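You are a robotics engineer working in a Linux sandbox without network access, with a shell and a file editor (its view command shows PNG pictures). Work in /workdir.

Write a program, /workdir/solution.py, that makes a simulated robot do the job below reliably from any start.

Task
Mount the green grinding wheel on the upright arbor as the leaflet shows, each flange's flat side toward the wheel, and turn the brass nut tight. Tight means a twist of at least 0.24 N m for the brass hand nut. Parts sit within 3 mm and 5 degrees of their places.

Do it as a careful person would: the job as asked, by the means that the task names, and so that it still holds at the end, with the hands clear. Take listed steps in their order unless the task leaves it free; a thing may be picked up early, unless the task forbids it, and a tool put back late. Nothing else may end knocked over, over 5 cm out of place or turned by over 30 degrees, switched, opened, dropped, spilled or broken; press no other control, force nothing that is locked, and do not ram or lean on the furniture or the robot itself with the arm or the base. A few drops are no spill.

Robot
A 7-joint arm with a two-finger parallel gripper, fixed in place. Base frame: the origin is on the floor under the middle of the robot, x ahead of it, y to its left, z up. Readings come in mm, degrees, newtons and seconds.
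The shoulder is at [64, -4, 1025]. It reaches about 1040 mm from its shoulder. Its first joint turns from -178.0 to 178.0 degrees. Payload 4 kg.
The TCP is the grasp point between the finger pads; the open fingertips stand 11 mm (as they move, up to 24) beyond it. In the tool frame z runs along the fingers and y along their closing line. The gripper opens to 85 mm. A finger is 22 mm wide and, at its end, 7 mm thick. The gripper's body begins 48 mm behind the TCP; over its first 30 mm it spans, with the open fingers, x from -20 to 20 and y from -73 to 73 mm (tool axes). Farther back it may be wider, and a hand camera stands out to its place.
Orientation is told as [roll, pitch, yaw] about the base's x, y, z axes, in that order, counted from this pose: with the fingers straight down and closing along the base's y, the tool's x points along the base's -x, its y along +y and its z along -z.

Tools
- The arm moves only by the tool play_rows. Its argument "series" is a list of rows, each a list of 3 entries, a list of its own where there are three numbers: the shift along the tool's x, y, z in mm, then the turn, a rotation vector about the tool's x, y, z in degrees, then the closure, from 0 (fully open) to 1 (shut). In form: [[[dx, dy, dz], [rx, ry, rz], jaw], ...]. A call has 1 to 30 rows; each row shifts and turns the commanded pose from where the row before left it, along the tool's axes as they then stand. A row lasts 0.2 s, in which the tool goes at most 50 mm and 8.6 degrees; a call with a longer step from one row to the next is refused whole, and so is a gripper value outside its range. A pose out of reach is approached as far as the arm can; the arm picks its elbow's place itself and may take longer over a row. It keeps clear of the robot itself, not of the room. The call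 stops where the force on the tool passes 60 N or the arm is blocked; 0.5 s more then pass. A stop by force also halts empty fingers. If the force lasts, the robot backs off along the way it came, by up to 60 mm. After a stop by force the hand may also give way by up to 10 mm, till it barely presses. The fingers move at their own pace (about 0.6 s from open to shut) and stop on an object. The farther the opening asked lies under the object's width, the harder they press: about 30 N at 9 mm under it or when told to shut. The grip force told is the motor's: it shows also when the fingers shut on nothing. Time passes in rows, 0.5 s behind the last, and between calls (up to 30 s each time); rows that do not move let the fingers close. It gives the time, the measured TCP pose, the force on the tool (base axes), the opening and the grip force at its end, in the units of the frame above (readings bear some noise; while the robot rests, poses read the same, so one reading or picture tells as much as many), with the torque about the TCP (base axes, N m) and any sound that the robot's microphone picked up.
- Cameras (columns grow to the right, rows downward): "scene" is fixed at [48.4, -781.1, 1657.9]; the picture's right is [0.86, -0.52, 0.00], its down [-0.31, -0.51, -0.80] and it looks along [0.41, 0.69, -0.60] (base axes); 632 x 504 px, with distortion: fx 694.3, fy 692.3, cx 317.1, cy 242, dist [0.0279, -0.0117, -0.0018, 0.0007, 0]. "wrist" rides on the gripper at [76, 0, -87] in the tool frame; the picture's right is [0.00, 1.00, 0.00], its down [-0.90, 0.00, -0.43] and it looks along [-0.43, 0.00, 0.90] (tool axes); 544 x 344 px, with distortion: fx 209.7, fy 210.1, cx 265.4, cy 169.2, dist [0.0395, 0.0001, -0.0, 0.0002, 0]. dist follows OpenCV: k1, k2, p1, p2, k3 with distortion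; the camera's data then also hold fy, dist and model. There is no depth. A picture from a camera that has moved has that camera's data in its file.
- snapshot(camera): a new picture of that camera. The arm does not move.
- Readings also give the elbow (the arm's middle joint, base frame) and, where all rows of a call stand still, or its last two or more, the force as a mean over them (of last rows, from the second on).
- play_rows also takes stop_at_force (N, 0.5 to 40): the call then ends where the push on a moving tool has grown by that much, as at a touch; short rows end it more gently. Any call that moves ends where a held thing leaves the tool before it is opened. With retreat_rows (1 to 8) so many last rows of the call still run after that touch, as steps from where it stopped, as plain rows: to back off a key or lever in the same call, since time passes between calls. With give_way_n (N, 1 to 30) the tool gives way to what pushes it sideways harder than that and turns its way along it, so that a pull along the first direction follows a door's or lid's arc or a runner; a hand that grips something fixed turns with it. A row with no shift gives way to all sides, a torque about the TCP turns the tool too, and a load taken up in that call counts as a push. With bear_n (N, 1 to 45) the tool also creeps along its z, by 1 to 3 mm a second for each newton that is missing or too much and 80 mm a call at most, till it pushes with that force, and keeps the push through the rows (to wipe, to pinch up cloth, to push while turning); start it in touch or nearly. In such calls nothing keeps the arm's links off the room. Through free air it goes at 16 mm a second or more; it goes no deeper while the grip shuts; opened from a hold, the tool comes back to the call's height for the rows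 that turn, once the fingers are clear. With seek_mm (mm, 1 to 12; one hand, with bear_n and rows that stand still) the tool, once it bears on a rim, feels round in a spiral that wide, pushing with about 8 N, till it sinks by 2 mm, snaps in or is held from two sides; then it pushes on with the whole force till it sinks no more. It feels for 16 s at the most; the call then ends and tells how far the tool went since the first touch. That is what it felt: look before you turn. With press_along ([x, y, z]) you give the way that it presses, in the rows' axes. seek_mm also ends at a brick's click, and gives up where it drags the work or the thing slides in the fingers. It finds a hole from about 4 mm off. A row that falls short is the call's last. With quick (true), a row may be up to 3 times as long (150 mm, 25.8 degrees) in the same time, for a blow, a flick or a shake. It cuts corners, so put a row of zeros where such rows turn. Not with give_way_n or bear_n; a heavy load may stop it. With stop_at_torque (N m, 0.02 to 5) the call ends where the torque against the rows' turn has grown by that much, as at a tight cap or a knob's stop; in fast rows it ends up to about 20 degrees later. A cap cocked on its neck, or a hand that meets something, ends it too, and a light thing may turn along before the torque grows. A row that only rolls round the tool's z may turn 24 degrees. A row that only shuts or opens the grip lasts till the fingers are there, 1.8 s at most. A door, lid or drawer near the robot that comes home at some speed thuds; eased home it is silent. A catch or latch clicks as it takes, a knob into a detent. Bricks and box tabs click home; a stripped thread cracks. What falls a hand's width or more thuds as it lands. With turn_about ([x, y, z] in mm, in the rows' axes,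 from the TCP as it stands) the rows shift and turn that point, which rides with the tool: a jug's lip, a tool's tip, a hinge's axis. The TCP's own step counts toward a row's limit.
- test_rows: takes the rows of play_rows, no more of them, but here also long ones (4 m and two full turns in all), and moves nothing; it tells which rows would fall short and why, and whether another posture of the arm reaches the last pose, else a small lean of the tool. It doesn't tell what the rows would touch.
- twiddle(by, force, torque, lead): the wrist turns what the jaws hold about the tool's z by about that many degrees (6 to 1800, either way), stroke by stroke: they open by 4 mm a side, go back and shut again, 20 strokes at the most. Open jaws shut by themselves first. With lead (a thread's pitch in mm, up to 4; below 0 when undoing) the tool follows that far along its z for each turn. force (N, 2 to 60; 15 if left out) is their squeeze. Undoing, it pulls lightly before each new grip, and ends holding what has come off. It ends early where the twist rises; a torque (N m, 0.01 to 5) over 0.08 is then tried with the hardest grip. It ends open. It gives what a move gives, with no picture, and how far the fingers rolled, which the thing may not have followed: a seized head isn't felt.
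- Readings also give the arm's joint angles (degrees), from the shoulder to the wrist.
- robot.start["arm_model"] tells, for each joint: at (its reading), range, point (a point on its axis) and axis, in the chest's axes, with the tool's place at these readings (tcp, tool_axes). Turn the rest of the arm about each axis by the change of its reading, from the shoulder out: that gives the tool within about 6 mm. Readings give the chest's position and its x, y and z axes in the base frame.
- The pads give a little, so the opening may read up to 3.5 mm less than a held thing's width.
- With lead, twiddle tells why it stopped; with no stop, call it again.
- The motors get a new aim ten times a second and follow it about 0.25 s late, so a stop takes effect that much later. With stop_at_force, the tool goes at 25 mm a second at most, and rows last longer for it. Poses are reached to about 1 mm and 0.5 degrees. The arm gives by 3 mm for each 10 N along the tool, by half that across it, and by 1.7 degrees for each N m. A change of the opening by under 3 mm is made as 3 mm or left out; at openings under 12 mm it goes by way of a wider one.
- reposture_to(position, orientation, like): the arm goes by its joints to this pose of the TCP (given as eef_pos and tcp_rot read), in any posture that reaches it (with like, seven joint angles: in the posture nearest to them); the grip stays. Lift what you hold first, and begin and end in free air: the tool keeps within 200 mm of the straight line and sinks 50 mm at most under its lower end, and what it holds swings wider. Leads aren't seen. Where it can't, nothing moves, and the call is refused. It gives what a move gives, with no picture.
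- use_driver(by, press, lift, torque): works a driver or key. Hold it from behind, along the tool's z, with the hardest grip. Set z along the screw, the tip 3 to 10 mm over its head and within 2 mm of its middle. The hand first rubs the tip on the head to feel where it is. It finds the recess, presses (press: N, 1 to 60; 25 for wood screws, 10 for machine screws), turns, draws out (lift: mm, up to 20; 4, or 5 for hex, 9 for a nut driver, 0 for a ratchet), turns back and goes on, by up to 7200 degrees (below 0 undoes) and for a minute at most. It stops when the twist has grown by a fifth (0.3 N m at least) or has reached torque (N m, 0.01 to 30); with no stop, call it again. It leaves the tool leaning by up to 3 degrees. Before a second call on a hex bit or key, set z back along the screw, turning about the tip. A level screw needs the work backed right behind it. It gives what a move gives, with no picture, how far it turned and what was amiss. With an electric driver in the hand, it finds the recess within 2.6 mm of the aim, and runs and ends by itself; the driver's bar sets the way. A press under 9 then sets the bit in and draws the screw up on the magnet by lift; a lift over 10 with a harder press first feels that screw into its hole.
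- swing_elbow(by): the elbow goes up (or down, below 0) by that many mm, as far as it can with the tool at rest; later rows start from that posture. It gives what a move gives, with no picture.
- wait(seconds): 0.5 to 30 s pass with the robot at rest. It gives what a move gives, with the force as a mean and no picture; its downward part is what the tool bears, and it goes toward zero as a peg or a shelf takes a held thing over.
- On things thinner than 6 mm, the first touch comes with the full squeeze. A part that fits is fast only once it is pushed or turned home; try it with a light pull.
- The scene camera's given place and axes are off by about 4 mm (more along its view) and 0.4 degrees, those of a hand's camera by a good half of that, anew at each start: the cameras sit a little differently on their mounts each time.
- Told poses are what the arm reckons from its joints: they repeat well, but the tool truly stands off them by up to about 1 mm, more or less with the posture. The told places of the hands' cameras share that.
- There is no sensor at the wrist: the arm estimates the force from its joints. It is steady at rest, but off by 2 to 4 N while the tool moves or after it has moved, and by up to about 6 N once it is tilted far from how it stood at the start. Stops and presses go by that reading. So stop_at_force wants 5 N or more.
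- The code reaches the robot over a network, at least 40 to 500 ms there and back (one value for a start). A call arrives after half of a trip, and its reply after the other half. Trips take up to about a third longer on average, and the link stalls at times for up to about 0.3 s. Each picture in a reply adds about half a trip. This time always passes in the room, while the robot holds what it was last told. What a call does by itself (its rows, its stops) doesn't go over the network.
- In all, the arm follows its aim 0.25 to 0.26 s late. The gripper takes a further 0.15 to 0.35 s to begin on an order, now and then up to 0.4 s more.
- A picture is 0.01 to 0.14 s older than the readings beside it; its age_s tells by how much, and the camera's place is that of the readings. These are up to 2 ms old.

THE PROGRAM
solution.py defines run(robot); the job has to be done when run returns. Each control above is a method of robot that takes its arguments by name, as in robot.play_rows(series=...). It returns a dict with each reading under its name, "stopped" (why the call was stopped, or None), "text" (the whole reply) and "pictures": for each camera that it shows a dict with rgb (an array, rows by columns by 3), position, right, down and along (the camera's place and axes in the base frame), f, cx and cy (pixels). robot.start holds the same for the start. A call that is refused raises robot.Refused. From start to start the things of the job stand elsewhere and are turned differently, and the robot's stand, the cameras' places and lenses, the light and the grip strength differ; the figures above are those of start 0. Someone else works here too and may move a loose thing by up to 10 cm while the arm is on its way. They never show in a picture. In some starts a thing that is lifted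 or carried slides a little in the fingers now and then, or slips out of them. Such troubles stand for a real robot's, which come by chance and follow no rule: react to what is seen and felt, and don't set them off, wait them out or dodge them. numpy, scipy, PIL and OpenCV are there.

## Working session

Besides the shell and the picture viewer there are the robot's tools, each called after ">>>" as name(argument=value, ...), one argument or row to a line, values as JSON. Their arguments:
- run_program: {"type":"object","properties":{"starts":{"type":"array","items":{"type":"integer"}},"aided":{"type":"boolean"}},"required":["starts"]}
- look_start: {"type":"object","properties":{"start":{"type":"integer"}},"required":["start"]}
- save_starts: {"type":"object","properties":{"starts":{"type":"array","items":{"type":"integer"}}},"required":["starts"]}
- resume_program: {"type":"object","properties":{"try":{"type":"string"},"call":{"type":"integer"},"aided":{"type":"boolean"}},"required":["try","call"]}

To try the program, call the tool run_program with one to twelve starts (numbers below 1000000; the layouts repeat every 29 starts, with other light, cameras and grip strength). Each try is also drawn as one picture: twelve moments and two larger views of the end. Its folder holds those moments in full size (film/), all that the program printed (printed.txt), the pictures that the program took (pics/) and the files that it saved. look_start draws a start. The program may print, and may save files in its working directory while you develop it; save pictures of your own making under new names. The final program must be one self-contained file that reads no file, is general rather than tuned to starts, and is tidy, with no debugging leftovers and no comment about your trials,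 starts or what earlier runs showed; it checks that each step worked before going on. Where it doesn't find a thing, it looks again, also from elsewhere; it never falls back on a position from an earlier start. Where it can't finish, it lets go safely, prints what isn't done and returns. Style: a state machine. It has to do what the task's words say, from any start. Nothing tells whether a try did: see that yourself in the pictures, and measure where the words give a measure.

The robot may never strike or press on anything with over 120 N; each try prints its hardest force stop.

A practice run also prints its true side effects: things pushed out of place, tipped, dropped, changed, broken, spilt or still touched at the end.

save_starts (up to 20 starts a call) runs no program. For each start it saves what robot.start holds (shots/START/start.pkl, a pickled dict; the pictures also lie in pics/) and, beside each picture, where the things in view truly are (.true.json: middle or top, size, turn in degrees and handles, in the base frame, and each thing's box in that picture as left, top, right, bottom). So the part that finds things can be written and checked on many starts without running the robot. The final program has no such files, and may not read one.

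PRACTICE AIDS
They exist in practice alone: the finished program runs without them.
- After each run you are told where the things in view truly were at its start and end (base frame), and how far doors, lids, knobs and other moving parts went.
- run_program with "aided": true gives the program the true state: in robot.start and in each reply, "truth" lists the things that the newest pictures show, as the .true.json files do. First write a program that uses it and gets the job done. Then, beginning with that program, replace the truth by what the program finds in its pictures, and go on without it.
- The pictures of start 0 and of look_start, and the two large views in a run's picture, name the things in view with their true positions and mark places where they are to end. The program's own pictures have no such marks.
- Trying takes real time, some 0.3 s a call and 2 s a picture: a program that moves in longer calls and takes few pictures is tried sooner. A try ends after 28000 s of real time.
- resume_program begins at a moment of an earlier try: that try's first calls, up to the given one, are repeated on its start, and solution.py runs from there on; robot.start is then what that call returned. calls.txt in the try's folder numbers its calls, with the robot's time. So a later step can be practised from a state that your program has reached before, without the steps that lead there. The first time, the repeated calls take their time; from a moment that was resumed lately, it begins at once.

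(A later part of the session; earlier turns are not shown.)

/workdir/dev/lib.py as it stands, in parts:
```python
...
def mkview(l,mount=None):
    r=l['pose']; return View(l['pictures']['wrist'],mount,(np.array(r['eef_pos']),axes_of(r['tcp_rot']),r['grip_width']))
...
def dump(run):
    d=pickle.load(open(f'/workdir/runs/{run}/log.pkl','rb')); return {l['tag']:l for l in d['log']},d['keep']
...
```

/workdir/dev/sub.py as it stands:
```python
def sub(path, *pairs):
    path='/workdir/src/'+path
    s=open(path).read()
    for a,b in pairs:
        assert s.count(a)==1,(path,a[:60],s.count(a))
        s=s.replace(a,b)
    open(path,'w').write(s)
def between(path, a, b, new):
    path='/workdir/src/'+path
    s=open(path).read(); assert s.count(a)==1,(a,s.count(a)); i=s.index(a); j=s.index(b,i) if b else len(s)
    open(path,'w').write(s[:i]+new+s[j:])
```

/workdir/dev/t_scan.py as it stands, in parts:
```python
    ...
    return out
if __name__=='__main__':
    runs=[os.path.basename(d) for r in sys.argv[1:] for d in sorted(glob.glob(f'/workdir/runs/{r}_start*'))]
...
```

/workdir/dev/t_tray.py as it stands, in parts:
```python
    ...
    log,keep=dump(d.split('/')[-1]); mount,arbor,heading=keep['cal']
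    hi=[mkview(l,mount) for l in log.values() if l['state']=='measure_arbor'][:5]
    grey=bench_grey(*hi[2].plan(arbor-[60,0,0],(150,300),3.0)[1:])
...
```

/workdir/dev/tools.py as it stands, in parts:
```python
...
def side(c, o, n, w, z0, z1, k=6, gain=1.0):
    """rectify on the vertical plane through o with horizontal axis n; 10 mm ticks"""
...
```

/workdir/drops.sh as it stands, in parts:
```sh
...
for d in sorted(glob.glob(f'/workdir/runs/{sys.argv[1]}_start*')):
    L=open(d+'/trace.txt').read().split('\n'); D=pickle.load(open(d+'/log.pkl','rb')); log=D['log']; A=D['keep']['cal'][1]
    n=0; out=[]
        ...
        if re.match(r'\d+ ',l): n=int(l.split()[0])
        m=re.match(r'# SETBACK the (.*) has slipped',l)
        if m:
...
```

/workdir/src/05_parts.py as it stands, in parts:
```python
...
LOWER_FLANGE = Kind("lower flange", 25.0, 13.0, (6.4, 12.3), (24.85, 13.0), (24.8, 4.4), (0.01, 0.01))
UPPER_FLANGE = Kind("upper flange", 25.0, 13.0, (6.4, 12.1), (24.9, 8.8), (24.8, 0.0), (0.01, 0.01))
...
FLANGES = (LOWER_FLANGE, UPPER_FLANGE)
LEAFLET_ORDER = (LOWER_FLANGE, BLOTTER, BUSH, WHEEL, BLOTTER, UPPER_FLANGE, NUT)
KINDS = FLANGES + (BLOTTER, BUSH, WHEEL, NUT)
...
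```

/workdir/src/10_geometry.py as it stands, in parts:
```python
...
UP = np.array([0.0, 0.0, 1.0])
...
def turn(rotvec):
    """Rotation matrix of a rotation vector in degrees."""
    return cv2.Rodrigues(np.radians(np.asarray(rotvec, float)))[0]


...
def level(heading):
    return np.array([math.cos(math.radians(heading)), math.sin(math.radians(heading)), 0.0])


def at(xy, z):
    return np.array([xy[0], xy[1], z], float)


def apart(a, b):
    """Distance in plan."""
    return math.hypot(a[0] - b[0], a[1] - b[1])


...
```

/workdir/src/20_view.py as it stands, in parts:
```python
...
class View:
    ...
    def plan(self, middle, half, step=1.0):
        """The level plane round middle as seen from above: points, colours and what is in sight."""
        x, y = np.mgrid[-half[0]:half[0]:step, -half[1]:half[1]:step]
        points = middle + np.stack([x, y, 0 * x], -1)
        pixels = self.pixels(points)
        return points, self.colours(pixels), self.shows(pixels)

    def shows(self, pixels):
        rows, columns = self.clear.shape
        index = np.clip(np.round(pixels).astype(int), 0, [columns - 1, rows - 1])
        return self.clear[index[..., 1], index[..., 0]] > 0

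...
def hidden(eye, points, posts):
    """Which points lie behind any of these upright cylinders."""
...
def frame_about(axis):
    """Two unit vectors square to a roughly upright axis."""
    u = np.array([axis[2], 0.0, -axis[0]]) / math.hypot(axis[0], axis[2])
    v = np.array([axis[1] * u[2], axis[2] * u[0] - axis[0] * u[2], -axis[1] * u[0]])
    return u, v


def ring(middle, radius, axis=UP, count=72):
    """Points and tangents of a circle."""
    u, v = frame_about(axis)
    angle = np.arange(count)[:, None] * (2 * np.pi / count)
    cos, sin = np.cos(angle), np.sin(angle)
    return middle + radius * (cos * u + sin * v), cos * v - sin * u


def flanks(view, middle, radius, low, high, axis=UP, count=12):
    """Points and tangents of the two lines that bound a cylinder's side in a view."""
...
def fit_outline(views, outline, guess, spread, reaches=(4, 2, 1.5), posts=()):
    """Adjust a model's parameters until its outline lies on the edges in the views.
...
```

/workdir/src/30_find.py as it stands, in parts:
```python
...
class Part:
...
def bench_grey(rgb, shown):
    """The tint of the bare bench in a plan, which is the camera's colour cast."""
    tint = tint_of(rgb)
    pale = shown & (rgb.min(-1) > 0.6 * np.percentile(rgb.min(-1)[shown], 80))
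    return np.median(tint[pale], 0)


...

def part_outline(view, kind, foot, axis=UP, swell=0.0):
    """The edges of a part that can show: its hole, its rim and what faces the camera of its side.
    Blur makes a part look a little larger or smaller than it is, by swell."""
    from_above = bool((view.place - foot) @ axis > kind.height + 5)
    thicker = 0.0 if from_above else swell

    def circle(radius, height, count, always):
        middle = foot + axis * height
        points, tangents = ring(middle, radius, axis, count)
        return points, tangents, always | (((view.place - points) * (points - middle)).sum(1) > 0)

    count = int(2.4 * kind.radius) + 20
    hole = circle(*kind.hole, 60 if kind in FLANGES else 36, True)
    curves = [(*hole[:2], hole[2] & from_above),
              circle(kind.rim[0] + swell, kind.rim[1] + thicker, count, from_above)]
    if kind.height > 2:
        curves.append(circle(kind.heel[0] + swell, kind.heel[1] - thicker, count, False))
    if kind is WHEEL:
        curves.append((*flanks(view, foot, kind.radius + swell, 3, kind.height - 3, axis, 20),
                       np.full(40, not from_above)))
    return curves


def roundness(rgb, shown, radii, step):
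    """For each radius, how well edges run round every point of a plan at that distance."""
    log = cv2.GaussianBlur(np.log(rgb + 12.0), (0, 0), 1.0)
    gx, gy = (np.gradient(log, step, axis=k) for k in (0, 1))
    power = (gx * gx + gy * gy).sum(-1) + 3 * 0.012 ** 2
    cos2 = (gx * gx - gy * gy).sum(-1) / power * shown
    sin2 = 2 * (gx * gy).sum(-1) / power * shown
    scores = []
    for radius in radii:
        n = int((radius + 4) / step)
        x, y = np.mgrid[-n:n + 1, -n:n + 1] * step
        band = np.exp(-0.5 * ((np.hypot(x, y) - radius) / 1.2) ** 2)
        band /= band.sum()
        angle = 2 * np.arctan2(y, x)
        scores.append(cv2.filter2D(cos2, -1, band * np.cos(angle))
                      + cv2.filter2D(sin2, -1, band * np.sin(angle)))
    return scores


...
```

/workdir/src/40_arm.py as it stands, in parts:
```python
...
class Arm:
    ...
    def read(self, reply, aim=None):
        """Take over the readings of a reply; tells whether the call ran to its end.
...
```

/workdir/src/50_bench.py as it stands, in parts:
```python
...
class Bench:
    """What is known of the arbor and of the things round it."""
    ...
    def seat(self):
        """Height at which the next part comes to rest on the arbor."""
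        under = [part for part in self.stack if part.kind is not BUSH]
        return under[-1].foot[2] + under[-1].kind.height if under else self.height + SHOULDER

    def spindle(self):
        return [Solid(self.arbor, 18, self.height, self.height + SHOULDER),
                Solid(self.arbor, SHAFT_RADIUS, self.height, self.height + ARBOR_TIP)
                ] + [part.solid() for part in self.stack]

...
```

>>> run_program(
  starts=[50,61,62,63,64,65,66,67,68,69,70,71],
  aided=true,
)

```text
start 50: the program ran to its end; ended at 337 s after 121 calls; force stops 0; side effects: ar flange low was dropped, not set down; picture: runs/022_start50/film.png
truly, at the start (base frame, mm): wheel flange middle [635.0, 480.0, 746.0], turned -101.0 degrees; paper blotter middle [496.0, 323.0, 758.0], turned -94.0 degrees; reducing bush middle [611.0, -17.0, 749.0], turned 97.0 degrees; green grinding wheel middle [544.0, 7.0, 780.0], turned -83.0 degrees; paper blotter middle [490.0, 233.0, 758.0], turned -94.0 degrees; wheel flange middle [598.0, 329.0, 747.0], turned 70.0 degrees; brass hand nut middle [646.0, 103.0, 748.0], turned 36.0 degrees; round wooden prop middle [544.0, 7.0, 755.0], turned -83.0 degrees; orange scrap tray middle [570.0, -125.0, 755.0], turned 0.0 degrees
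truly, at the end (base frame, mm): wheel flange middle [628.0, 326.0, 754.0], turned 144.0 degrees; paper blotter middle [496.0, 323.0, 758.0], turned -94.0 degrees; reducing bush middle [611.0, -17.0, 749.0], turned 97.0 degrees; green grinding wheel middle [544.0, 7.0, 780.0], turned -83.0 degrees; paper blotter middle [490.0, 233.0, 758.0], turned -94.0 degrees; wheel flange middle [597.0, 330.0, 747.0], turned 71.0 degrees; brass hand nut middle [646.0, 103.0, 748.0], turned 36.0 degrees; round wooden prop middle [544.0, 7.0, 755.0], turned -83.0 degrees; orange scrap tray middle [570.0, -125.0, 755.0], turned 0.0 degrees; blotter rest middle [493.0, 278.0, 751.0], turned -94.0 degrees; arbor leaflet middle [873.0, 297.0, 873.0], turned -70.0 degrees
Stopped: the lower flange is not to be seen. Not mounted: lower flange, blotter, bush, wheel, blotter, upper flange, nut. The nut is not tight.

start 61: the program ran to its end; ended at 396 s after 117 calls; force stops 0; side effects: none; picture: runs/022_start61/film.png
truly, at the start (base frame, mm): wheel flange middle [525.0, 331.0, 746.0], turned -87.0 degrees; paper blotter middle [453.0, 207.0, 758.0], turned -73.0 degrees; reducing bush middle [664.0, 89.0, 749.0], turned 82.0 degrees; green grinding wheel middle [632.0, -14.0, 780.0], turned -90.0 degrees; paper blotter middle [480.0, 121.0, 758.0], turned -73.0 degrees; wheel flange middle [430.0, 409.0, 747.0], turned 52.0 degrees; brass hand nut middle [509.0, 47.0, 748.0], turned -176.0 degrees; blotter rest middle [467.0, 164.0, 751.0], turned -73.0 degrees; round wooden prop middle [632.0, -14.0, 755.0], turned -90.0 degrees; orange scrap tray middle [570.0, -175.0, 755.0], turned 0.0 degrees
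truly, at the end (base frame, mm): wheel flange middle [602.0, 219.0, 758.0], turned -92.0 degrees; paper blotter middle [453.0, 207.0, 758.0], turned -73.0 degrees; reducing bush middle [664.0, 89.0, 749.0], turned 82.0 degrees; green grinding wheel middle [632.0, -14.0, 780.0], turned -90.0 degrees; paper blotter middle [480.0, 121.0, 758.0], turned -73.0 degrees; wheel flange middle [430.0, 409.0, 747.0], turned 52.0 degrees; brass hand nut middle [509.0, 47.0, 748.0], turned -176.0 degrees; round wooden prop middle [632.0, -14.0, 755.0], turned -90.0 degrees; blotter rest middle [467.0, 164.0, 751.0], turned -73.0 degrees; orange scrap tray middle [570.0, -175.0, 755.0], turned 0.0 degrees; arbor leaflet middle [874.0, 124.0, 873.0], turned -75.0 degrees
Stopped: the hand has no way to the lower flange. Not mounted: lower flange, blotter, bush, wheel, blotter, upper flange, nut. The nut is not tight.

start 62: the program ran to its end; ended at 448 s after 130 calls; force stops 0; side effects: none; picture: runs/022_start62/film.png
truly, at the start (base frame, mm): wheel flange middle [646.0, 402.0, 746.0], turned -112.0 degrees; paper blotter middle [521.0, 313.0, 758.0], turned -76.0 degrees; reducing bush middle [586.0, 123.0, 749.0], turned 58.0 degrees; green grinding wheel middle [540.0, 22.0, 780.0], turned -110.0 degrees; paper blotter middle [543.0, 226.0, 758.0], turned -76.0 degrees; wheel flange middle [644.0, 314.0, 747.0], turned -43.0 degrees; brass hand nut middle [662.0, 64.0, 748.0], turned -131.0 degrees; blotter rest middle [532.0, 269.0, 751.0], turned -76.0 degrees; round wooden prop middle [540.0, 22.0, 755.0], turned -110.0 degrees
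truly, at the end (base frame, mm): wheel flange middle [650.0, 308.0, 759.0], turned -131.0 degrees; paper blotter middle [521.0, 313.0, 758.0], turned -76.0 degrees; reducing bush middle [586.0, 123.0, 749.0], turned 58.0 degrees; green grinding wheel middle [540.0, 22.0, 780.0], turned -110.0 degrees; paper blotter middle [543.0, 226.0, 758.0], turned -76.0 degrees; wheel flange middle [644.0, 314.0, 747.0], turned -43.0 degrees; brass hand nut middle [662.0, 64.0, 748.0], turned -131.0 degrees; blotter rest middle [532.0, 269.0, 751.0], turned -76.0 degrees; arbor leaflet middle [939.0, 182.0, 873.0], turned -73.0 degrees; round wooden prop middle [540.0, 22.0, 755.0], turned -110.0 degrees
Stopped: things have been moved. Not mounted: lower flange, blotter, bush, wheel, blotter, upper flange, nut. The nut is not tight.

start 63: the program ran to its end; ended at 357 s after 111 calls; force stops 0; side effects: none; picture: runs/022_start63/film.png
truly, at the start (base frame, mm): wheel flange middle [547.0, 258.0, 746.0], turned -111.0 degrees; paper blotter middle [532.0, 120.0, 758.0], turned -97.0 degrees; reducing bush middle [558.0, -139.0, 749.0], turned -174.0 degrees; green grinding wheel middle [692.0, -59.0, 780.0], turned -91.0 degrees; paper blotter middle [522.0, 31.0, 758.0], turned -97.0 degrees; wheel flange middle [678.0, 348.0, 747.0], turned -85.0 degrees; brass hand nut middle [553.0, -54.0, 748.0], turned 34.0 degrees; blotter rest middle [527.0, 75.0, 751.0], turned -97.0 degrees
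truly, at the end (base frame, mm): wheel flange middle [623.0, 210.0, 747.0], turned -89.0 degrees; paper blotter middle [532.0, 120.0, 758.0], turned -97.0 degrees; reducing bush middle [558.0, -139.0, 749.0], turned -174.0 degrees; green grinding wheel middle [692.0, -59.0, 780.0], turned -91.0 degrees; paper blotter middle [522.0, 31.0, 758.0], turned -97.0 degrees; wheel flange middle [678.0, 348.0, 747.0], turned -85.0 degrees; brass hand nut middle [553.0, -54.0, 748.0], turned 34.0 degrees; round wooden prop middle [692.0, -59.0, 755.0], turned -91.0 degrees; blotter rest middle [527.0, 75.0, 751.0], turned -97.0 degrees; orange scrap tray middle [620.0, -275.0, 755.0], turned 0.0 degrees; arbor leaflet middle [954.0, 28.0, 873.0], turned -105.0 degrees
Stopped: the lower flange is not to be seen. Not mounted: lower flange, blotter, bush, wheel, blotter, upper flange, nut. The nut is not tight.

start 64: the program ran to its end; ended at 359 s after 115 calls; force stops 0; side effects: ar flange low was dropped, not set down; picture: runs/022_start64/film.png
truly, at the start (base frame, mm): wheel flange middle [511.0, 347.0, 746.0], turned -70.0 degrees; paper blotter middle [400.0, 231.0, 758.0], turned -81.0 degrees; reducing bush middle [391.0, 65.0, 749.0], turned 68.0 degrees; green grinding wheel middle [591.0, -61.0, 780.0], turned -59.0 degrees; paper blotter middle [414.0, 142.0, 758.0], turned -81.0 degrees; wheel flange middle [620.0, 272.0, 747.0], turned -93.0 degrees; brass hand nut middle [434.0, -86.0, 748.0], turned 79.0 degrees; blotter rest middle [407.0, 187.0, 751.0], turned -81.0 degrees; round wooden prop middle [591.0, -61.0, 755.0], turned -59.0 degrees
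truly, at the end (base frame, mm): wheel flange middle [545.0, 159.0, 758.0], turned 95.0 degrees; paper blotter middle [400.0, 231.0, 758.0], turned -81.0 degrees; reducing bush middle [391.0, 65.0, 749.0], turned 68.0 degrees; green grinding wheel middle [591.0, -61.0, 780.0], turned -59.0 degrees; paper blotter middle [414.0, 142.0, 758.0], turned -81.0 degrees; wheel flange middle [620.0, 272.0, 747.0], turned -93.0 degrees; brass hand nut middle [434.0, -86.0, 748.0], turned 79.0 degrees; round wooden prop middle [591.0, -61.0, 755.0], turned -59.0 degrees; orange scrap tray middle [520.0, -225.0, 755.0], turned 0.0 degrees; blotter rest middle [407.0, 187.0, 751.0], turned -81.0 degrees; arbor leaflet middle [832.0, 135.0, 873.0], turned -103.0 degrees
Stopped: the hand has no way to the lower flange. Not mounted: lower flange, blotter, bush, wheel, blotter, upper flange, nut. The nut is not tight.

start 65: the program ran to its end; ended at 467 s after 154 calls; force stops 0; side effects: none; picture: runs/022_start65/film.png
truly, at the start (base frame, mm): wheel flange middle [623.0, 295.0, 746.0], turned -83.0 degrees; paper blotter middle [557.0, 191.0, 758.0], turned -122.0 degrees; reducing bush middle [503.0, 36.0, 749.0], turned 8.0 degrees; green grinding wheel middle [620.0, -133.0, 780.0], turned -64.0 degrees; paper blotter middle [509.0, 115.0, 758.0], turned -122.0 degrees; wheel flange middle [603.0, -36.0, 747.0], turned -168.0 degrees; brass hand nut middle [522.0, 297.0, 748.0], turned 42.0 degrees; round wooden prop middle [620.0, -133.0, 755.0], turned -64.0 degrees; orange scrap tray middle [620.0, -275.0, 755.0], turned 0.0 degrees
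truly, at the end (base frame, mm): wheel flange middle [685.0, 80.0, 796.0], turned -97.0 degrees; paper blotter middle [557.0, 191.0, 758.0], turned -122.0 degrees; reducing bush middle [584.0, 39.0, 756.0], turned 112.0 degrees; green grinding wheel middle [620.0, -133.0, 780.0], turned -64.0 degrees; paper blotter middle [685.0, 81.0, 803.0], turned -91.0 degrees; wheel flange middle [603.0, -36.0, 747.0], turned -168.0 degrees; brass hand nut middle [522.0, 297.0, 748.0], turned 42.0 degrees; round wooden prop middle [620.0, -133.0, 755.0], turned -64.0 degrees; orange scrap tray middle [620.0, -275.0, 755.0], turned 0.0 degrees; blotter rest middle [533.0, 153.0, 751.0], turned -122.0 degrees; arbor leaflet middle [896.0, 127.0, 873.0], turned -104.0 degrees
Stopped: the bush is not to be seen. Not mounted: bush, wheel, blotter, upper flange, nut. The nut is not tight.

start 66: the program ran to its end; ended at 375 s after 111 calls; force stops 0; side effects: none; picture: runs/022_start66/film.png
truly, at the start (base frame, mm): wheel flange middle [621.0, 353.0, 746.0], turned -84.0 degrees; paper blotter middle [513.0, 189.0, 758.0], turned -82.0 degrees; reducing bush middle [682.0, -71.0, 749.0], turned -89.0 degrees; green grinding wheel middle [614.0, -65.0, 780.0], turned -70.0 degrees; paper blotter middle [525.0, 100.0, 758.0], turned -82.0 degrees; wheel flange middle [535.0, 288.0, 747.0], turned 126.0 degrees; brass hand nut middle [537.0, -138.0, 748.0], turned 35.0 degrees; round wooden prop middle [614.0, -65.0, 755.0], turned -70.0 degrees; blotter rest middle [519.0, 145.0, 751.0], turned -82.0 degrees
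truly, at the end (base frame, mm): wheel flange middle [635.0, 230.0, 765.0], turned -64.0 degrees; paper blotter middle [513.0, 189.0, 758.0], turned -82.0 degrees; reducing bush middle [682.0, -71.0, 749.0], turned -89.0 degrees; green grinding wheel middle [614.0, -65.0, 780.0], turned -70.0 degrees; paper blotter middle [525.0, 100.0, 758.0], turned -82.0 degrees; wheel flange middle [535.0, 288.0, 747.0], turned 126.0 degrees; brass hand nut middle [537.0, -138.0, 748.0], turned 35.0 degrees; round wooden prop middle [614.0, -65.0, 755.0], turned -70.0 degrees; orange scrap tray middle [620.0, -275.0, 755.0], turned 0.0 degrees; blotter rest middle [519.0, 145.0, 751.0], turned -82.0 degrees; arbor leaflet middle [912.0, 109.0, 873.0], turned -104.0 degrees
Stopped: the lower flange is not to be seen. Not mounted: lower flange, blotter, bush, wheel, blotter, upper flange, nut. The nut is not tight.

start 67: the program ran to its end; ended at 357 s after 112 calls; force stops 0; side effects: none; picture: runs/022_start67/film.png
truly, at the start (base frame, mm): wheel flange middle [635.0, 428.0, 746.0], turned -107.0 degrees; paper blotter middle [457.0, 331.0, 758.0], turned -82.0 degrees; reducing bush middle [668.0, 10.0, 749.0], turned 137.0 degrees; green grinding wheel middle [613.0, 110.0, 780.0], turned -103.0 degrees; paper blotter middle [469.0, 241.0, 758.0], turned -82.0 degrees; wheel flange middle [463.0, 478.0, 747.0], turned 102.0 degrees; brass hand nut middle [493.0, 119.0, 748.0], turned -40.0 degrees; round wooden prop middle [613.0, 110.0, 755.0], turned -103.0 degrees; blotter rest middle [463.0, 286.0, 751.0], turned -82.0 degrees; orange scrap tray middle [570.0, -125.0, 755.0], turned 0.0 degrees
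truly, at the end (base frame, mm): wheel flange middle [680.0, 375.0, 747.0], turned 10.0 degrees; paper blotter middle [457.0, 331.0, 758.0], turned -82.0 degrees; reducing bush middle [668.0, 10.0, 749.0], turned 137.0 degrees; green grinding wheel middle [613.0, 110.0, 780.0], turned -103.0 degrees; paper blotter middle [469.0, 241.0, 758.0], turned -82.0 degrees; wheel flange middle [463.0, 478.0, 747.0], turned 102.0 degrees; brass hand nut middle [493.0, 119.0, 748.0], turned -40.0 degrees; round wooden prop middle [613.0, 110.0, 755.0], turned -103.0 degrees; orange scrap tray middle [570.0, -125.0, 755.0], turned 0.0 degrees; blotter rest middle [463.0, 286.0, 751.0], turned -82.0 degrees; arbor leaflet middle [885.0, 312.0, 873.0], turned -83.0 degrees
Stopped: the lower flange is not to be seen. Not mounted: lower flange, blotter, bush, wheel, blotter, upper flange, nut. The nut is not tight.

start 68: the program ran to its end; ended at 376 s after 115 calls; force stops 0; side effects: none; picture: runs/022_start68/film.png
truly, at the start (base frame, mm): wheel flange middle [484.0, 186.0, 746.0], turned -85.0 degrees; paper blotter middle [468.0, 63.0, 758.0], turned -75.0 degrees; reducing bush middle [586.0, -187.0, 749.0], turned 15.0 degrees; green grinding wheel middle [452.0, -148.0, 780.0], turned -119.0 degrees; paper blotter middle [492.0, -24.0, 758.0], turned -75.0 degrees; wheel flange middle [597.0, 165.0, 747.0], turned -145.0 degrees; brass hand nut middle [574.0, -70.0, 748.0], turned -98.0 degrees; blotter rest middle [480.0, 19.0, 751.0], turned -75.0 degrees; round wooden prop middle [452.0, -148.0, 755.0], turned -119.0 degrees; arbor leaflet middle [829.0, 116.0, 873.0], turned -95.0 degrees
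truly, at the end (base frame, mm): wheel flange middle [507.0, 102.0, 747.0], turned 81.0 degrees; paper blotter middle [468.0, 63.0, 758.0], turned -75.0 degrees; reducing bush middle [586.0, -187.0, 749.0], turned 15.0 degrees; green grinding wheel middle [452.0, -148.0, 780.0], turned -119.0 degrees; paper blotter middle [492.0, -24.0, 758.0], turned -75.0 degrees; wheel flange middle [597.0, 165.0, 747.0], turned -145.0 degrees; brass hand nut middle [574.0, -70.0, 748.0], turned -98.0 degrees; blotter rest middle [480.0, 19.0, 751.0], turned -75.0 degrees; round wooden prop middle [452.0, -148.0, 755.0], turned -119.0 degrees
Stopped: things have been moved. Not mounted: lower flange, blotter, bush, wheel, blotter, upper flange, nut. The nut is not tight.

start 69: the program ran to its end; ended at 813 s after 327 calls; force stops 0; side effects: ar flange high was dropped, not set down; ar flange low was dropped, not set down; picture: runs/022_start69/film.png
truly, at the start (base frame, mm): wheel flange middle [684.0, 332.0, 746.0], turned -61.0 degrees; paper blotter middle [563.0, 222.0, 758.0], turned -87.0 degrees; reducing bush middle [752.0, -49.0, 749.0], turned 172.0 degrees; green grinding wheel middle [641.0, 1.0, 780.0], turned -87.0 degrees; paper blotter middle [568.0, 132.0, 758.0], turned -87.0 degrees; wheel flange middle [643.0, 423.0, 747.0], turned 146.0 degrees; brass hand nut middle [657.0, 131.0, 748.0], turned 124.0 degrees
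truly, at the end (base frame, mm): paper blotter middle [736.0, 130.0, 824.0], turned -90.0 degrees; green grinding wheel middle [735.0, 129.0, 814.0], turned -88.0 degrees; wheel flange middle [713.0, 236.0, 746.0], turned -49.0 degrees; brass hand nut middle [657.0, 131.0, 748.0], turned 124.0 degrees; round wooden prop middle [641.0, 1.0, 755.0], turned -87.0 degrees; orange scrap tray middle [670.0, -225.0, 755.0], turned 0.0 degrees; blotter rest middle [565.0, 177.0, 751.0], turned -87.0 degrees; arbor leaflet middle [996.0, 77.0, 873.0], turned -110.0 degrees
Stopped: the upper flange is not to be seen. Not mounted: upper flange, nut. The nut is not tight.

start 70: the program ran to its end; ended at 601 s after 200 calls; force stops 0; side effects: none; picture: runs/022_start70/film.png
truly, at the start (base frame, mm): wheel flange middle [618.0, 363.0, 746.0], turned -103.0 degrees; paper blotter middle [575.0, 198.0, 758.0], turned -105.0 degrees; reducing bush middle [687.0, -33.0, 749.0], turned 60.0 degrees; green grinding wheel middle [577.0, -20.0, 780.0], turned -78.0 degrees; paper blotter middle [552.0, 111.0, 758.0], turned -105.0 degrees; wheel flange middle [661.0, 282.0, 747.0], turned -108.0 degrees; brass hand nut middle [780.0, 24.0, 748.0], turned -66.0 degrees; blotter rest middle [563.0, 154.0, 751.0], turned -105.0 degrees
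truly, at the end (base frame, mm): wheel flange middle [735.0, 130.0, 796.0], turned -77.0 degrees; paper blotter middle [575.0, 198.0, 758.0], turned -105.0 degrees; reducing bush middle [720.0, 2.0, 756.0], turned 103.0 degrees; green grinding wheel middle [577.0, -20.0, 780.0], turned -78.0 degrees; paper blotter middle [736.0, 130.0, 803.0], turned -87.0 degrees; wheel flange middle [661.0, 282.0, 747.0], turned -108.0 degrees; brass hand nut middle [780.0, 24.0, 748.0], turned -66.0 degrees; round wooden prop middle [577.0, -20.0, 755.0], turned -78.0 degrees; orange scrap tray middle [670.0, -225.0, 755.0], turned 0.0 degrees; blotter rest middle [563.0, 154.0, 751.0], turned -105.0 degrees; arbor leaflet middle [1003.0, 85.0, 873.0], turned -77.0 degrees
Stopped: the bush is not to be seen. Not mounted: bush, wheel, blotter, upper flange, nut. The nut is not tight.

start 71: the program ran to its end; ended at 348 s after 116 calls; force stops 0; side effects: ar flange low was dropped, not set down; picture: runs/022_start71/film.png
truly, at the start (base frame, mm): wheel flange middle [475.0, 318.0, 746.0], turned -80.0 degrees; paper blotter middle [503.0, 203.0, 758.0], turned -100.0 degrees; reducing bush middle [646.0, 26.0, 749.0], turned -151.0 degrees; green grinding wheel middle [527.0, -20.0, 780.0], turned -91.0 degrees; paper blotter middle [488.0, 115.0, 758.0], turned -100.0 degrees; wheel flange middle [616.0, 287.0, 747.0], turned -152.0 degrees; brass hand nut middle [436.0, -8.0, 748.0], turned 159.0 degrees; blotter rest middle [495.0, 159.0, 751.0], turned -100.0 degrees
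truly, at the end (base frame, mm): wheel flange middle [564.0, 280.0, 747.0], turned -145.0 degrees; paper blotter middle [503.0, 202.0, 758.0], turned -100.0 degrees; reducing bush middle [646.0, 26.0, 749.0], turned -151.0 degrees; green grinding wheel middle [527.0, -20.0, 780.0], turned -91.0 degrees; paper blotter middle [488.0, 113.0, 758.0], turned -99.0 degrees; wheel flange middle [616.0, 287.0, 747.0], turned -152.0 degrees; brass hand nut middle [436.0, -8.0, 748.0], turned 159.0 degrees; round wooden prop middle [527.0, -20.0, 755.0], turned -91.0 degrees; orange scrap tray middle [570.0, -225.0, 755.0], turned 0.0 degrees; blotter rest middle [495.0, 157.0, 751.0], turned -100.0 degrees; arbor leaflet middle [858.0, 76.0, 873.0], turned -89.0 degrees
Stopped: the lower flange is not to be seen. Not mounted: lower flange, blotter, bush, wheel, blotter, upper flange, nut. The nut is not tight.
```

```bash
cd /workdir; ./drops.sh 022
```

```text
022_start50 Stopped: the lower flange is not to be seen 35:lower(-40,210,6)t180 60:lower(-45,180,6)t180 85:lower(-8,95,14)t19
022_start61 Stopped: the hand has no way to the lower flange 36:lower(-32,38,18)t180
022_start62 Stopped: things have been moved 36:lower(-35,127,19)t180
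022_start63 Stopped: the lower flange is not to be seen 35:lower(-63,130,7)t0
022_start64 Stopped: the hand has no way to the lower flange 35:lower(-41,140,6)t180 58:lower(-40,131,6)t180 80:lower(-39,30,18)t180
022_start65 Stopped: the bush is not to be seen 76:bush(-102,-40,16)t90
022_start66 Stopped: the lower flange is not to be seen 35:lower(-50,150,25)t90
022_start67 Stopped: the lower flange is not to be seen 36:lower(46,146,7)t0
022_start68 Stopped: things have been moved 36:lower(-80,72,7)t0
022_start69 Stopped: the upper flange is not to be seen 35:lower(-45,143,6)t180 60:lower(-17,147,6)t180 85:lower(-20,83,6)t180 149:bush(6,-127,9)t180 245:upper(-0,-1,56)t180 270:upper(-0,-1,56)t180
022_start70 Stopped: the bush is not to be seen 36:lower(-78,114,11)t160 61:lower(-60,100,6)t180 125:bush(-15,-129,16)t90
022_start71 Stopped: the lower flange is not to be seen 35:lower(-103,117,10)t164 60:lower(-72,149,7)t0
```

```bash
cd /workdir/dev; cat > t_new.py <<'E'
from lib import *
import re
N={'lower flange':'wheel flange','upper flange':'wheel flange','bush':'reducing bush','nut':'brass hand nut'}
def cases(run):
    for d in sorted(glob.glob(f'/workdir/runs/{run}_start*')):
        log,keep=dump(d.split('/')[-1]); mount,arbor,heading=keep['cal']; L=open(d+'/trace.txt').read().split('\n')
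        ref=[mkview(l,mount) for l in log.values() if l['state']=='measure_arbor'][:5]
        grey=bench_grey(*ref[2].plan(arbor-[60,0,0],(150,300),3.0)[1:]); n=0
        for l in L:
            if re.match(r'\d+ ',l): n=int(l.split()[0])
            m=re.match(r'# SETBACK the (.*) has slipped',l)
            if m:
                kind=[k for k in KINDS if k.name==m.group(1)][0]
                later=[e for e in log.values() if e['tag']>n and e['state']=='survey'][:5]
                before=[t['centre'] for e in log.values() if e['tag']<=n for t in e.get('truth',[]) if t['name']==N[kind.name]]
                T=[t for e in later for t in e.get('truth',[]) if t['name']==N[kind.name] and t['centre'][2]<790 and all(np.linalg.norm(np.subtract(t['centre'],c))>2.5 for c in before)]
                if not T: continue
                b=Bench(arbor,heading,grey)
                for k in LEAFLET_ORDER[:LEAFLET_ORDER.index(kind)]: b.stack.append(Part(k,at(arbor,b.seat()),UP))
                yield f'{d[-2:]}:{n}',kind,b,ref,[mkview(e,mount) for e in later],T[0]
def new_edges(before, after, middle, half, posts):
    maps=[]
    for pair in zip(before, after):
        edges=[]; usable=True
        for view in pair:
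            points, rgb, shown = view.plan(middle, half, 2.0)
            log = np.log(rgb + 12.0)
            edges.append(np.sqrt(sum((np.gradient(log, axis=k) ** 2).mean(-1) for k in (0, 1))))
            usable = usable & shown
        usable = ndimage.binary_erosion(usable & ~hidden(view.place, points.reshape(-1, 3), posts).reshape(shown.shape), iterations=2)
        new = np.clip(edges[1] - 1.2 * ndimage.maximum_filter(edges[0], 3) - 0.015, 0, 0.06) * usable
        weight = cv2.GaussianBlur(usable.astype(float), (0, 0), 7)
        maps.append(np.ma.masked_where(weight < 0.6, cv2.GaussianBlur(new, (0, 0), 7) / np.maximum(weight, 0.6)))
    maps=np.ma.array(maps)
    score=np.exp(np.ma.log(maps+5e-4).mean(0)).filled(0)*(maps.count(0)>1)
    return points,score
if __name__=='__main__':
  ims=[]
  for name,kind,b,ref,cur,T in cases('022'):
    points,score=new_edges(ref,cur,b.arbor+[-25,0,14],(225,385),[s._replace(radius=s.radius+4) for s in b.spindle()[1:]])
    peaks=sorted(map(tuple,np.argwhere((score==ndimage.maximum_filter(score,25))&(score>.001))),key=lambda p:-score[p])[:3]
    print(name,kind.name[:5],T.get('tilt'),' '.join('%.1f@%.0f'%(1000*score[p],apart(points[p],T['centre'])) for p in peaks))
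E
python3 t_new.py
```

```text
64:58 lower 180 21.5@11 6.8@522 4.0@293
64:80 lower 180 20.8@8 6.1@218 4.5@218
70:125 bush 90 31.6@4 15.4@155 13.8@195
```

```bash
cd /workdir/dev; python3 - <<'E'
s=open('t_new.py').read()
s=s.replace("""            m=re.match(r'# SETBACK the""","""            if l=='# STATE carry': n0=n
            m=re.match(r'# SETBACK the""").replace("if e['tag']<=n for t","if e['tag']<=n0 for t")
open('t_new.py','w').write(s)
E
python3 t_new.py
```

```text
50:35 lower 180 14.7@5 3.3@286 3.1@321
50:60 lower 180 18.2@5 12.1@546 5.1@576
50:85 lower 19 17.5@1 4.3@466 3.8@484
61:36 lower 180 17.6@11 3.6@222 3.4@255
62:36 lower 180 9.6@20 8.9@257 5.9@236
63:35 lower 0 34.7@8 5.3@254 4.4@187
64:35 lower 180 20.5@11 4.5@302 4.2@529
64:58 lower 180 21.5@11 6.8@522 4.0@293
64:80 lower 180 20.8@8 6.1@218 4.5@218
65:76 bush 90 34.0@3 17.2@123 13.5@245
66:35 lower 90 22.9@10 8.5@222 8.3@291
67:36 lower 0 30.8@13 5.6@326 4.5@306
68:36 lower 0 32.5@6 4.5@453 4.0@212
69:35 lower 180 18.6@10 4.0@295 3.3@212
69:60 lower 180 19.2@6 5.5@552 4.0@536
69:85 lower 180 18.9@2 5.2@231 4.6@422
69:149 bush 180 33.2@4 16.5@152 12.5@211
69:245 upper 0 35.5@4 22.3@184 18.2@94
69:270 upper 180 26.6@70 24.2@107 20.4@4
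70:36 lower 160 19.2@8 5.1@204 4.6@170
70:61 lower 180 19.2@7 5.5@501 3.4@447
70:125 bush 90 31.6@4 15.4@155 13.8@195
71:35 lower 164 18.9@10 4.1@245 4.0@320
71:60 lower 0 34.6@4 6.8@550 4.1@539
```

```bash
cd /workdir/dev; python3 - <<'E'
from sub import *
between('30_find.py','def part_outline','def roundness','''def part_outline(view, kind, foot, axis=UP, swell=0.0):
    """The edges of a part that can show: its hole, its rim and what faces the camera of its side.
    Blur makes a part look a little larger or smaller than it is, by swell."""
    if (view.place - foot) @ axis < -5:
        kind, foot, axis = OTHER_WAY_UP.get(kind, kind), foot + axis * kind.height, -axis
    from_above = bool((view.place - foot) @ axis > kind.height + 5)
    thicker = 0.0 if from_above else swell

    def circle(radius, height, count, always):
        middle = foot + axis * height
        points, tangents = ring(middle, radius, axis, count)
        return points, tangents, always | (((view.place - points) * (points - middle)).sum(1) > 0)

    count = int(2.4 * kind.radius) + 20
    hole = circle(*kind.hole, 60 if kind in FLANGES else 36, True)
    curves = [(*hole[:2], hole[2] & from_above),
              circle(kind.rim[0] + swell, kind.rim[1] + thicker, count, from_above)]
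    if kind.height > 2:
        count, side_on = int(kind.rim[1] - kind.heel[1]), not from_above or abs(axis[2]) < 0.5
        curves += [circle(kind.heel[0] + swell, kind.heel[1] - thicker, len(curves[1][0]), False),
                   (*flanks(view, foot, kind.radius + swell, kind.heel[1] + 2, kind.rim[1] - 2, axis, count),
                    np.full(2 * count, side_on))]
    return curves


''')
sub('05_parts.py',("LEAFLET_ORDER =","OTHER_WAY_UP = {LOWER_FLANGE: UPPER_FLANGE, UPPER_FLANGE: LOWER_FLANGE}\nLEAFLET_ORDER ="))
E
cat > t_pose.py <<'E'
from t_new import *
def attitudes(kind):
    for tilt, count in ((0, 1), (12, 6), (24, 10), (40, 12), (62, 12), (90, 20), (118, 12), (140, 12), (156, 10), (168, 6), (180, 1)):
        if tilt <= 90 or kind in FLANGES:
            for k in range(count):
                yield turn(level(7 + 360 * k / count) * tilt) @ UP
def edge_field(view):
    log = cv2.GaussianBlur(np.log(view.rgb + 12.0), (0, 0), 0.7)
    gy, gx = np.gradient(log, axis=(0, 1))
    power = (gx * gx + gy * gy).sum(-1) + 3 * 0.015 ** 2
    return (np.stack([(gx * gx - gy * gy).sum(-1), 2 * (gx * gy).sum(-1)], -1) * (view.clear / power)[..., None]).astype(np.float32)
def depth_under(kind, axis):
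    return kind.radius * math.hypot(axis[0], axis[1]) + kind.height / 2 * abs(axis[2])
def guess_poses(views, kind, near, posts, most=6):
    grid = np.array(list(itertools.product(range(-21, 22, 2), range(-21, 22, 2), (0, 4, 8, 12, 18, 30))), float)
    fields = [edge_field(view) for view in views]
    found = []
    for axis in attitudes(kind):
        middle = near + UP * depth_under(kind, axis)
        score = 0
        for view, field in zip(views, fields):
            points, tangents, seen = map(np.concatenate, zip(*part_outline(view, kind, middle - axis * kind.height / 2, axis)))
            seen &= ~hidden(view.place, points, posts)
            points, tangents = points[seen][::2], tangents[seen][::2]
            if len(points) < 10: continue
            here = view.pixels(points)
            angle = 2 * np.arctan2(*(view.pixels(points + 0.1 * tangents) - here).T[::-1])
            scale = np.linalg.norm(middle - view.place) / np.linalg.norm(middle + grid - view.place, axis=1)
            pixels = (view.pixels(middle + grid)[:, None] + (here - view.pixels(middle)) * scale[:, None, None]).astype(np.float32)
            score = score - cv2.remap(field, pixels, None, cv2.INTER_LINEAR).reshape(len(grid), -1) @ np.stack([np.cos(angle), np.sin(angle)], 1).ravel() / len(points)
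        found.append((np.max(score) / len(views), middle + grid[np.argmax(score)], axis))
    return sorted(found, key=lambda f: -f[0])[:most]
def fit_pose(views, kind, middle, axis, posts, reaches=(3, 2, 1.5)):
    u, v = frame_about(axis)
    def pose(value):
        tipped = turn(u * value[3] + v * value[4]) @ axis
        return value[:3] - tipped * kind.height / 2, tipped
    value, share = fit_outline(views, lambda value, view: part_outline(view, kind, *pose(value)), [*middle, 0, 0], (4, 4, 4, 8, 8), reaches, posts)
    return Part(kind, *pose(value), share)
if __name__=='__main__':
  for name,kind,b,ref,cur,T in cases('022'):
    t=time.time()
    points,score=new_edges(ref,cur,b.arbor+[-25,0,14],(225,385),[s._replace(radius=s.radius+4) for s in b.spindle()[1:]])
    peaks=sorted(map(tuple,np.argwhere((score==ndimage.maximum_filter(score,25))&(score>.001))),key=lambda p:-score[p])[:2]
    out=''
    for p in peaks:
        near=at(points[p],b.height); V=[v for v in cur if v.shows(v.pixels(near[None]))[0]]
        k=UPPER_FLANGE if kind in FLANGES else kind
        G=guess_poses(V,k,near,b.spindle())
        F=sorted((fit_pose(V,k,m,a,b.spindle()) for s,m,a in G),key=lambda p:-p.quality); f=F[0]
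        out+=' | n%d s%.2f t%.0f q%.2f t%.0f e%s'%(len(V),G[0][0],math.degrees(math.acos(np.clip(G[0][2][2],-1,1))),f.quality,f.tilt(),np.round(f.foot+f.axis*k.height/2-T['centre']).astype(int))
    print(name,kind.name[:5],T.get('tilt'),out,'%.0fs'%(time.time()-t))
E
python3 t_pose.py | sed 's/  */ /g'
```

```text
50:35 lower 180 | n5 s0.73 t180 q0.69 t178 e[0 1 0] | n4 s0.37 t118 q0.41 t59 e[-215 -203 20] 14s
50:60 lower 180 | n5 s0.83 t180 q0.73 t178 e[1 2 1] | n2 s0.44 t90 q0.65 t56 e[ 76 -550 51] 9s
50:85 lower 19 | n5 s0.62 t12 q0.64 t19 e[0 1 0] | n3 s0.29 t24 q0.49 t120 e[ -86 -483 9] 11s
61:36 lower 180 | n5 s0.85 t168 q0.78 t178 e[0 1 1] | n4 s0.31 t62 q0.47 t88 e[-208 34 9] 11s
62:36 lower 180 | n5 s0.79 t180 q0.80 t180 e[0 2 0] | n3 s0.35 t62 q0.46 t86 e[-208 -134 24] 10s
63:35 lower 0 | n5 s0.76 t0 q0.75 t0 e[0 0 0] | n5 s0.37 t140 q0.44 t59 e[ 70 -230 20] 13s
64:35 lower 180 | n5 s0.86 t180 q0.71 t179 e[-3 -2 0] | n3 s0.41 t62 q0.46 t112 e[-192 -230 10] 10s
64:58 lower 180 | n5 s0.84 t0 q0.67 t179 e[-2 -2 0] | n2 s0.53 t40 q0.40 t138 e[ 76 -519 21] 11s
64:80 lower 180 | n5 s0.89 t168 q0.65 t177 e[-1 -1 1] | n4 s0.30 t62 q0.36 t118 e[-205 -51 7] 17s
65:76 bush 90 | n5 s0.65 t90 q0.67 t91 e[ 1 0 -2] | n5 s0.38 t12 q0.57 t44 e[107 56 11] 7s
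66:35 lower 90 | n5 s0.41 t90 q0.69 t89 e[0 0 0] | n4 s0.35 t118 q0.40 t94 e[-201 -130 0] 13s
67:36 lower 0 | n4 s0.65 t0 q0.62 t1 e[-2 -2 -1] | n3 s0.39 t62 q0.47 t115 e[-274 -152 17] 10s
68:36 lower 0 | n5 s0.77 t0 q0.77 t1 e[ 2 1 -1] | n4 s0.37 t40 q0.59 t116 e[ -99 -439 16] 16s
69:35 lower 180 | n5 s0.85 t180 q0.70 t179 e[-1 1 -2] | n5 s0.33 t62 q0.36 t115 e[-181 -200 15] 16s
69:60 lower 180 | n5 s0.81 t180 q0.76 t179 e[-1 1 -2] | n3 s0.29 t62 q0.43 t38 e[-209 -496 12] 13s
69:85 lower 180 | n5 s0.85 t180 q0.76 t179 e[ 0 1 -2] | n5 s0.30 t40 q0.40 t156 e[ -67 -215 26] 17s
69:149 bush 180 | n5 s0.86 t0 q0.76 t1 e[ 1 2 -2] | n5 s0.32 t40 q0.83 t40 e[ -5 137 2] 7s
69:245 upper 0 | n5 s0.77 t0 q0.70 t0 e[-1 1 -3] | n5 s0.32 t62 q0.51 t52 e[ 42 -168 16] 12s
69:270 upper 180 | n5 s0.38 t118 q0.57 t87 e[-28 -90 15] | n5 s0.51 t156 q0.52 t164 e[ 6 -83 8] 9s
70:36 lower 160 | n5 s0.90 t168 q0.75 t162 e[-1 0 -1] | n3 s0.29 t62 q0.39 t94 e[-163 -113 43] 11s
70:61 lower 180 | n5 s0.81 t180 q0.72 t179 e[ 0 1 -1] | n3 s0.31 t62 q0.43 t111 e[-173 -456 4] 13s
70:125 bush 90 | n5 s0.64 t90 q0.68 t89 e[ 0 1 -1] | n5 s0.31 t40 q0.83 t40 e[ 15 138 -5] 6s
71:35 lower 164 | n5 s0.68 t12 q0.80 t164 e[2 0 1] | n5 s0.37 t140 q0.44 t136 e[ 4 -233 17] 16s
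71:60 lower 0 | n5 s0.77 t0 q0.71 t1 e[1 1 0] | n2 s0.43 t90 q0.53 t90 e[ 130 -514 23] 11s
```

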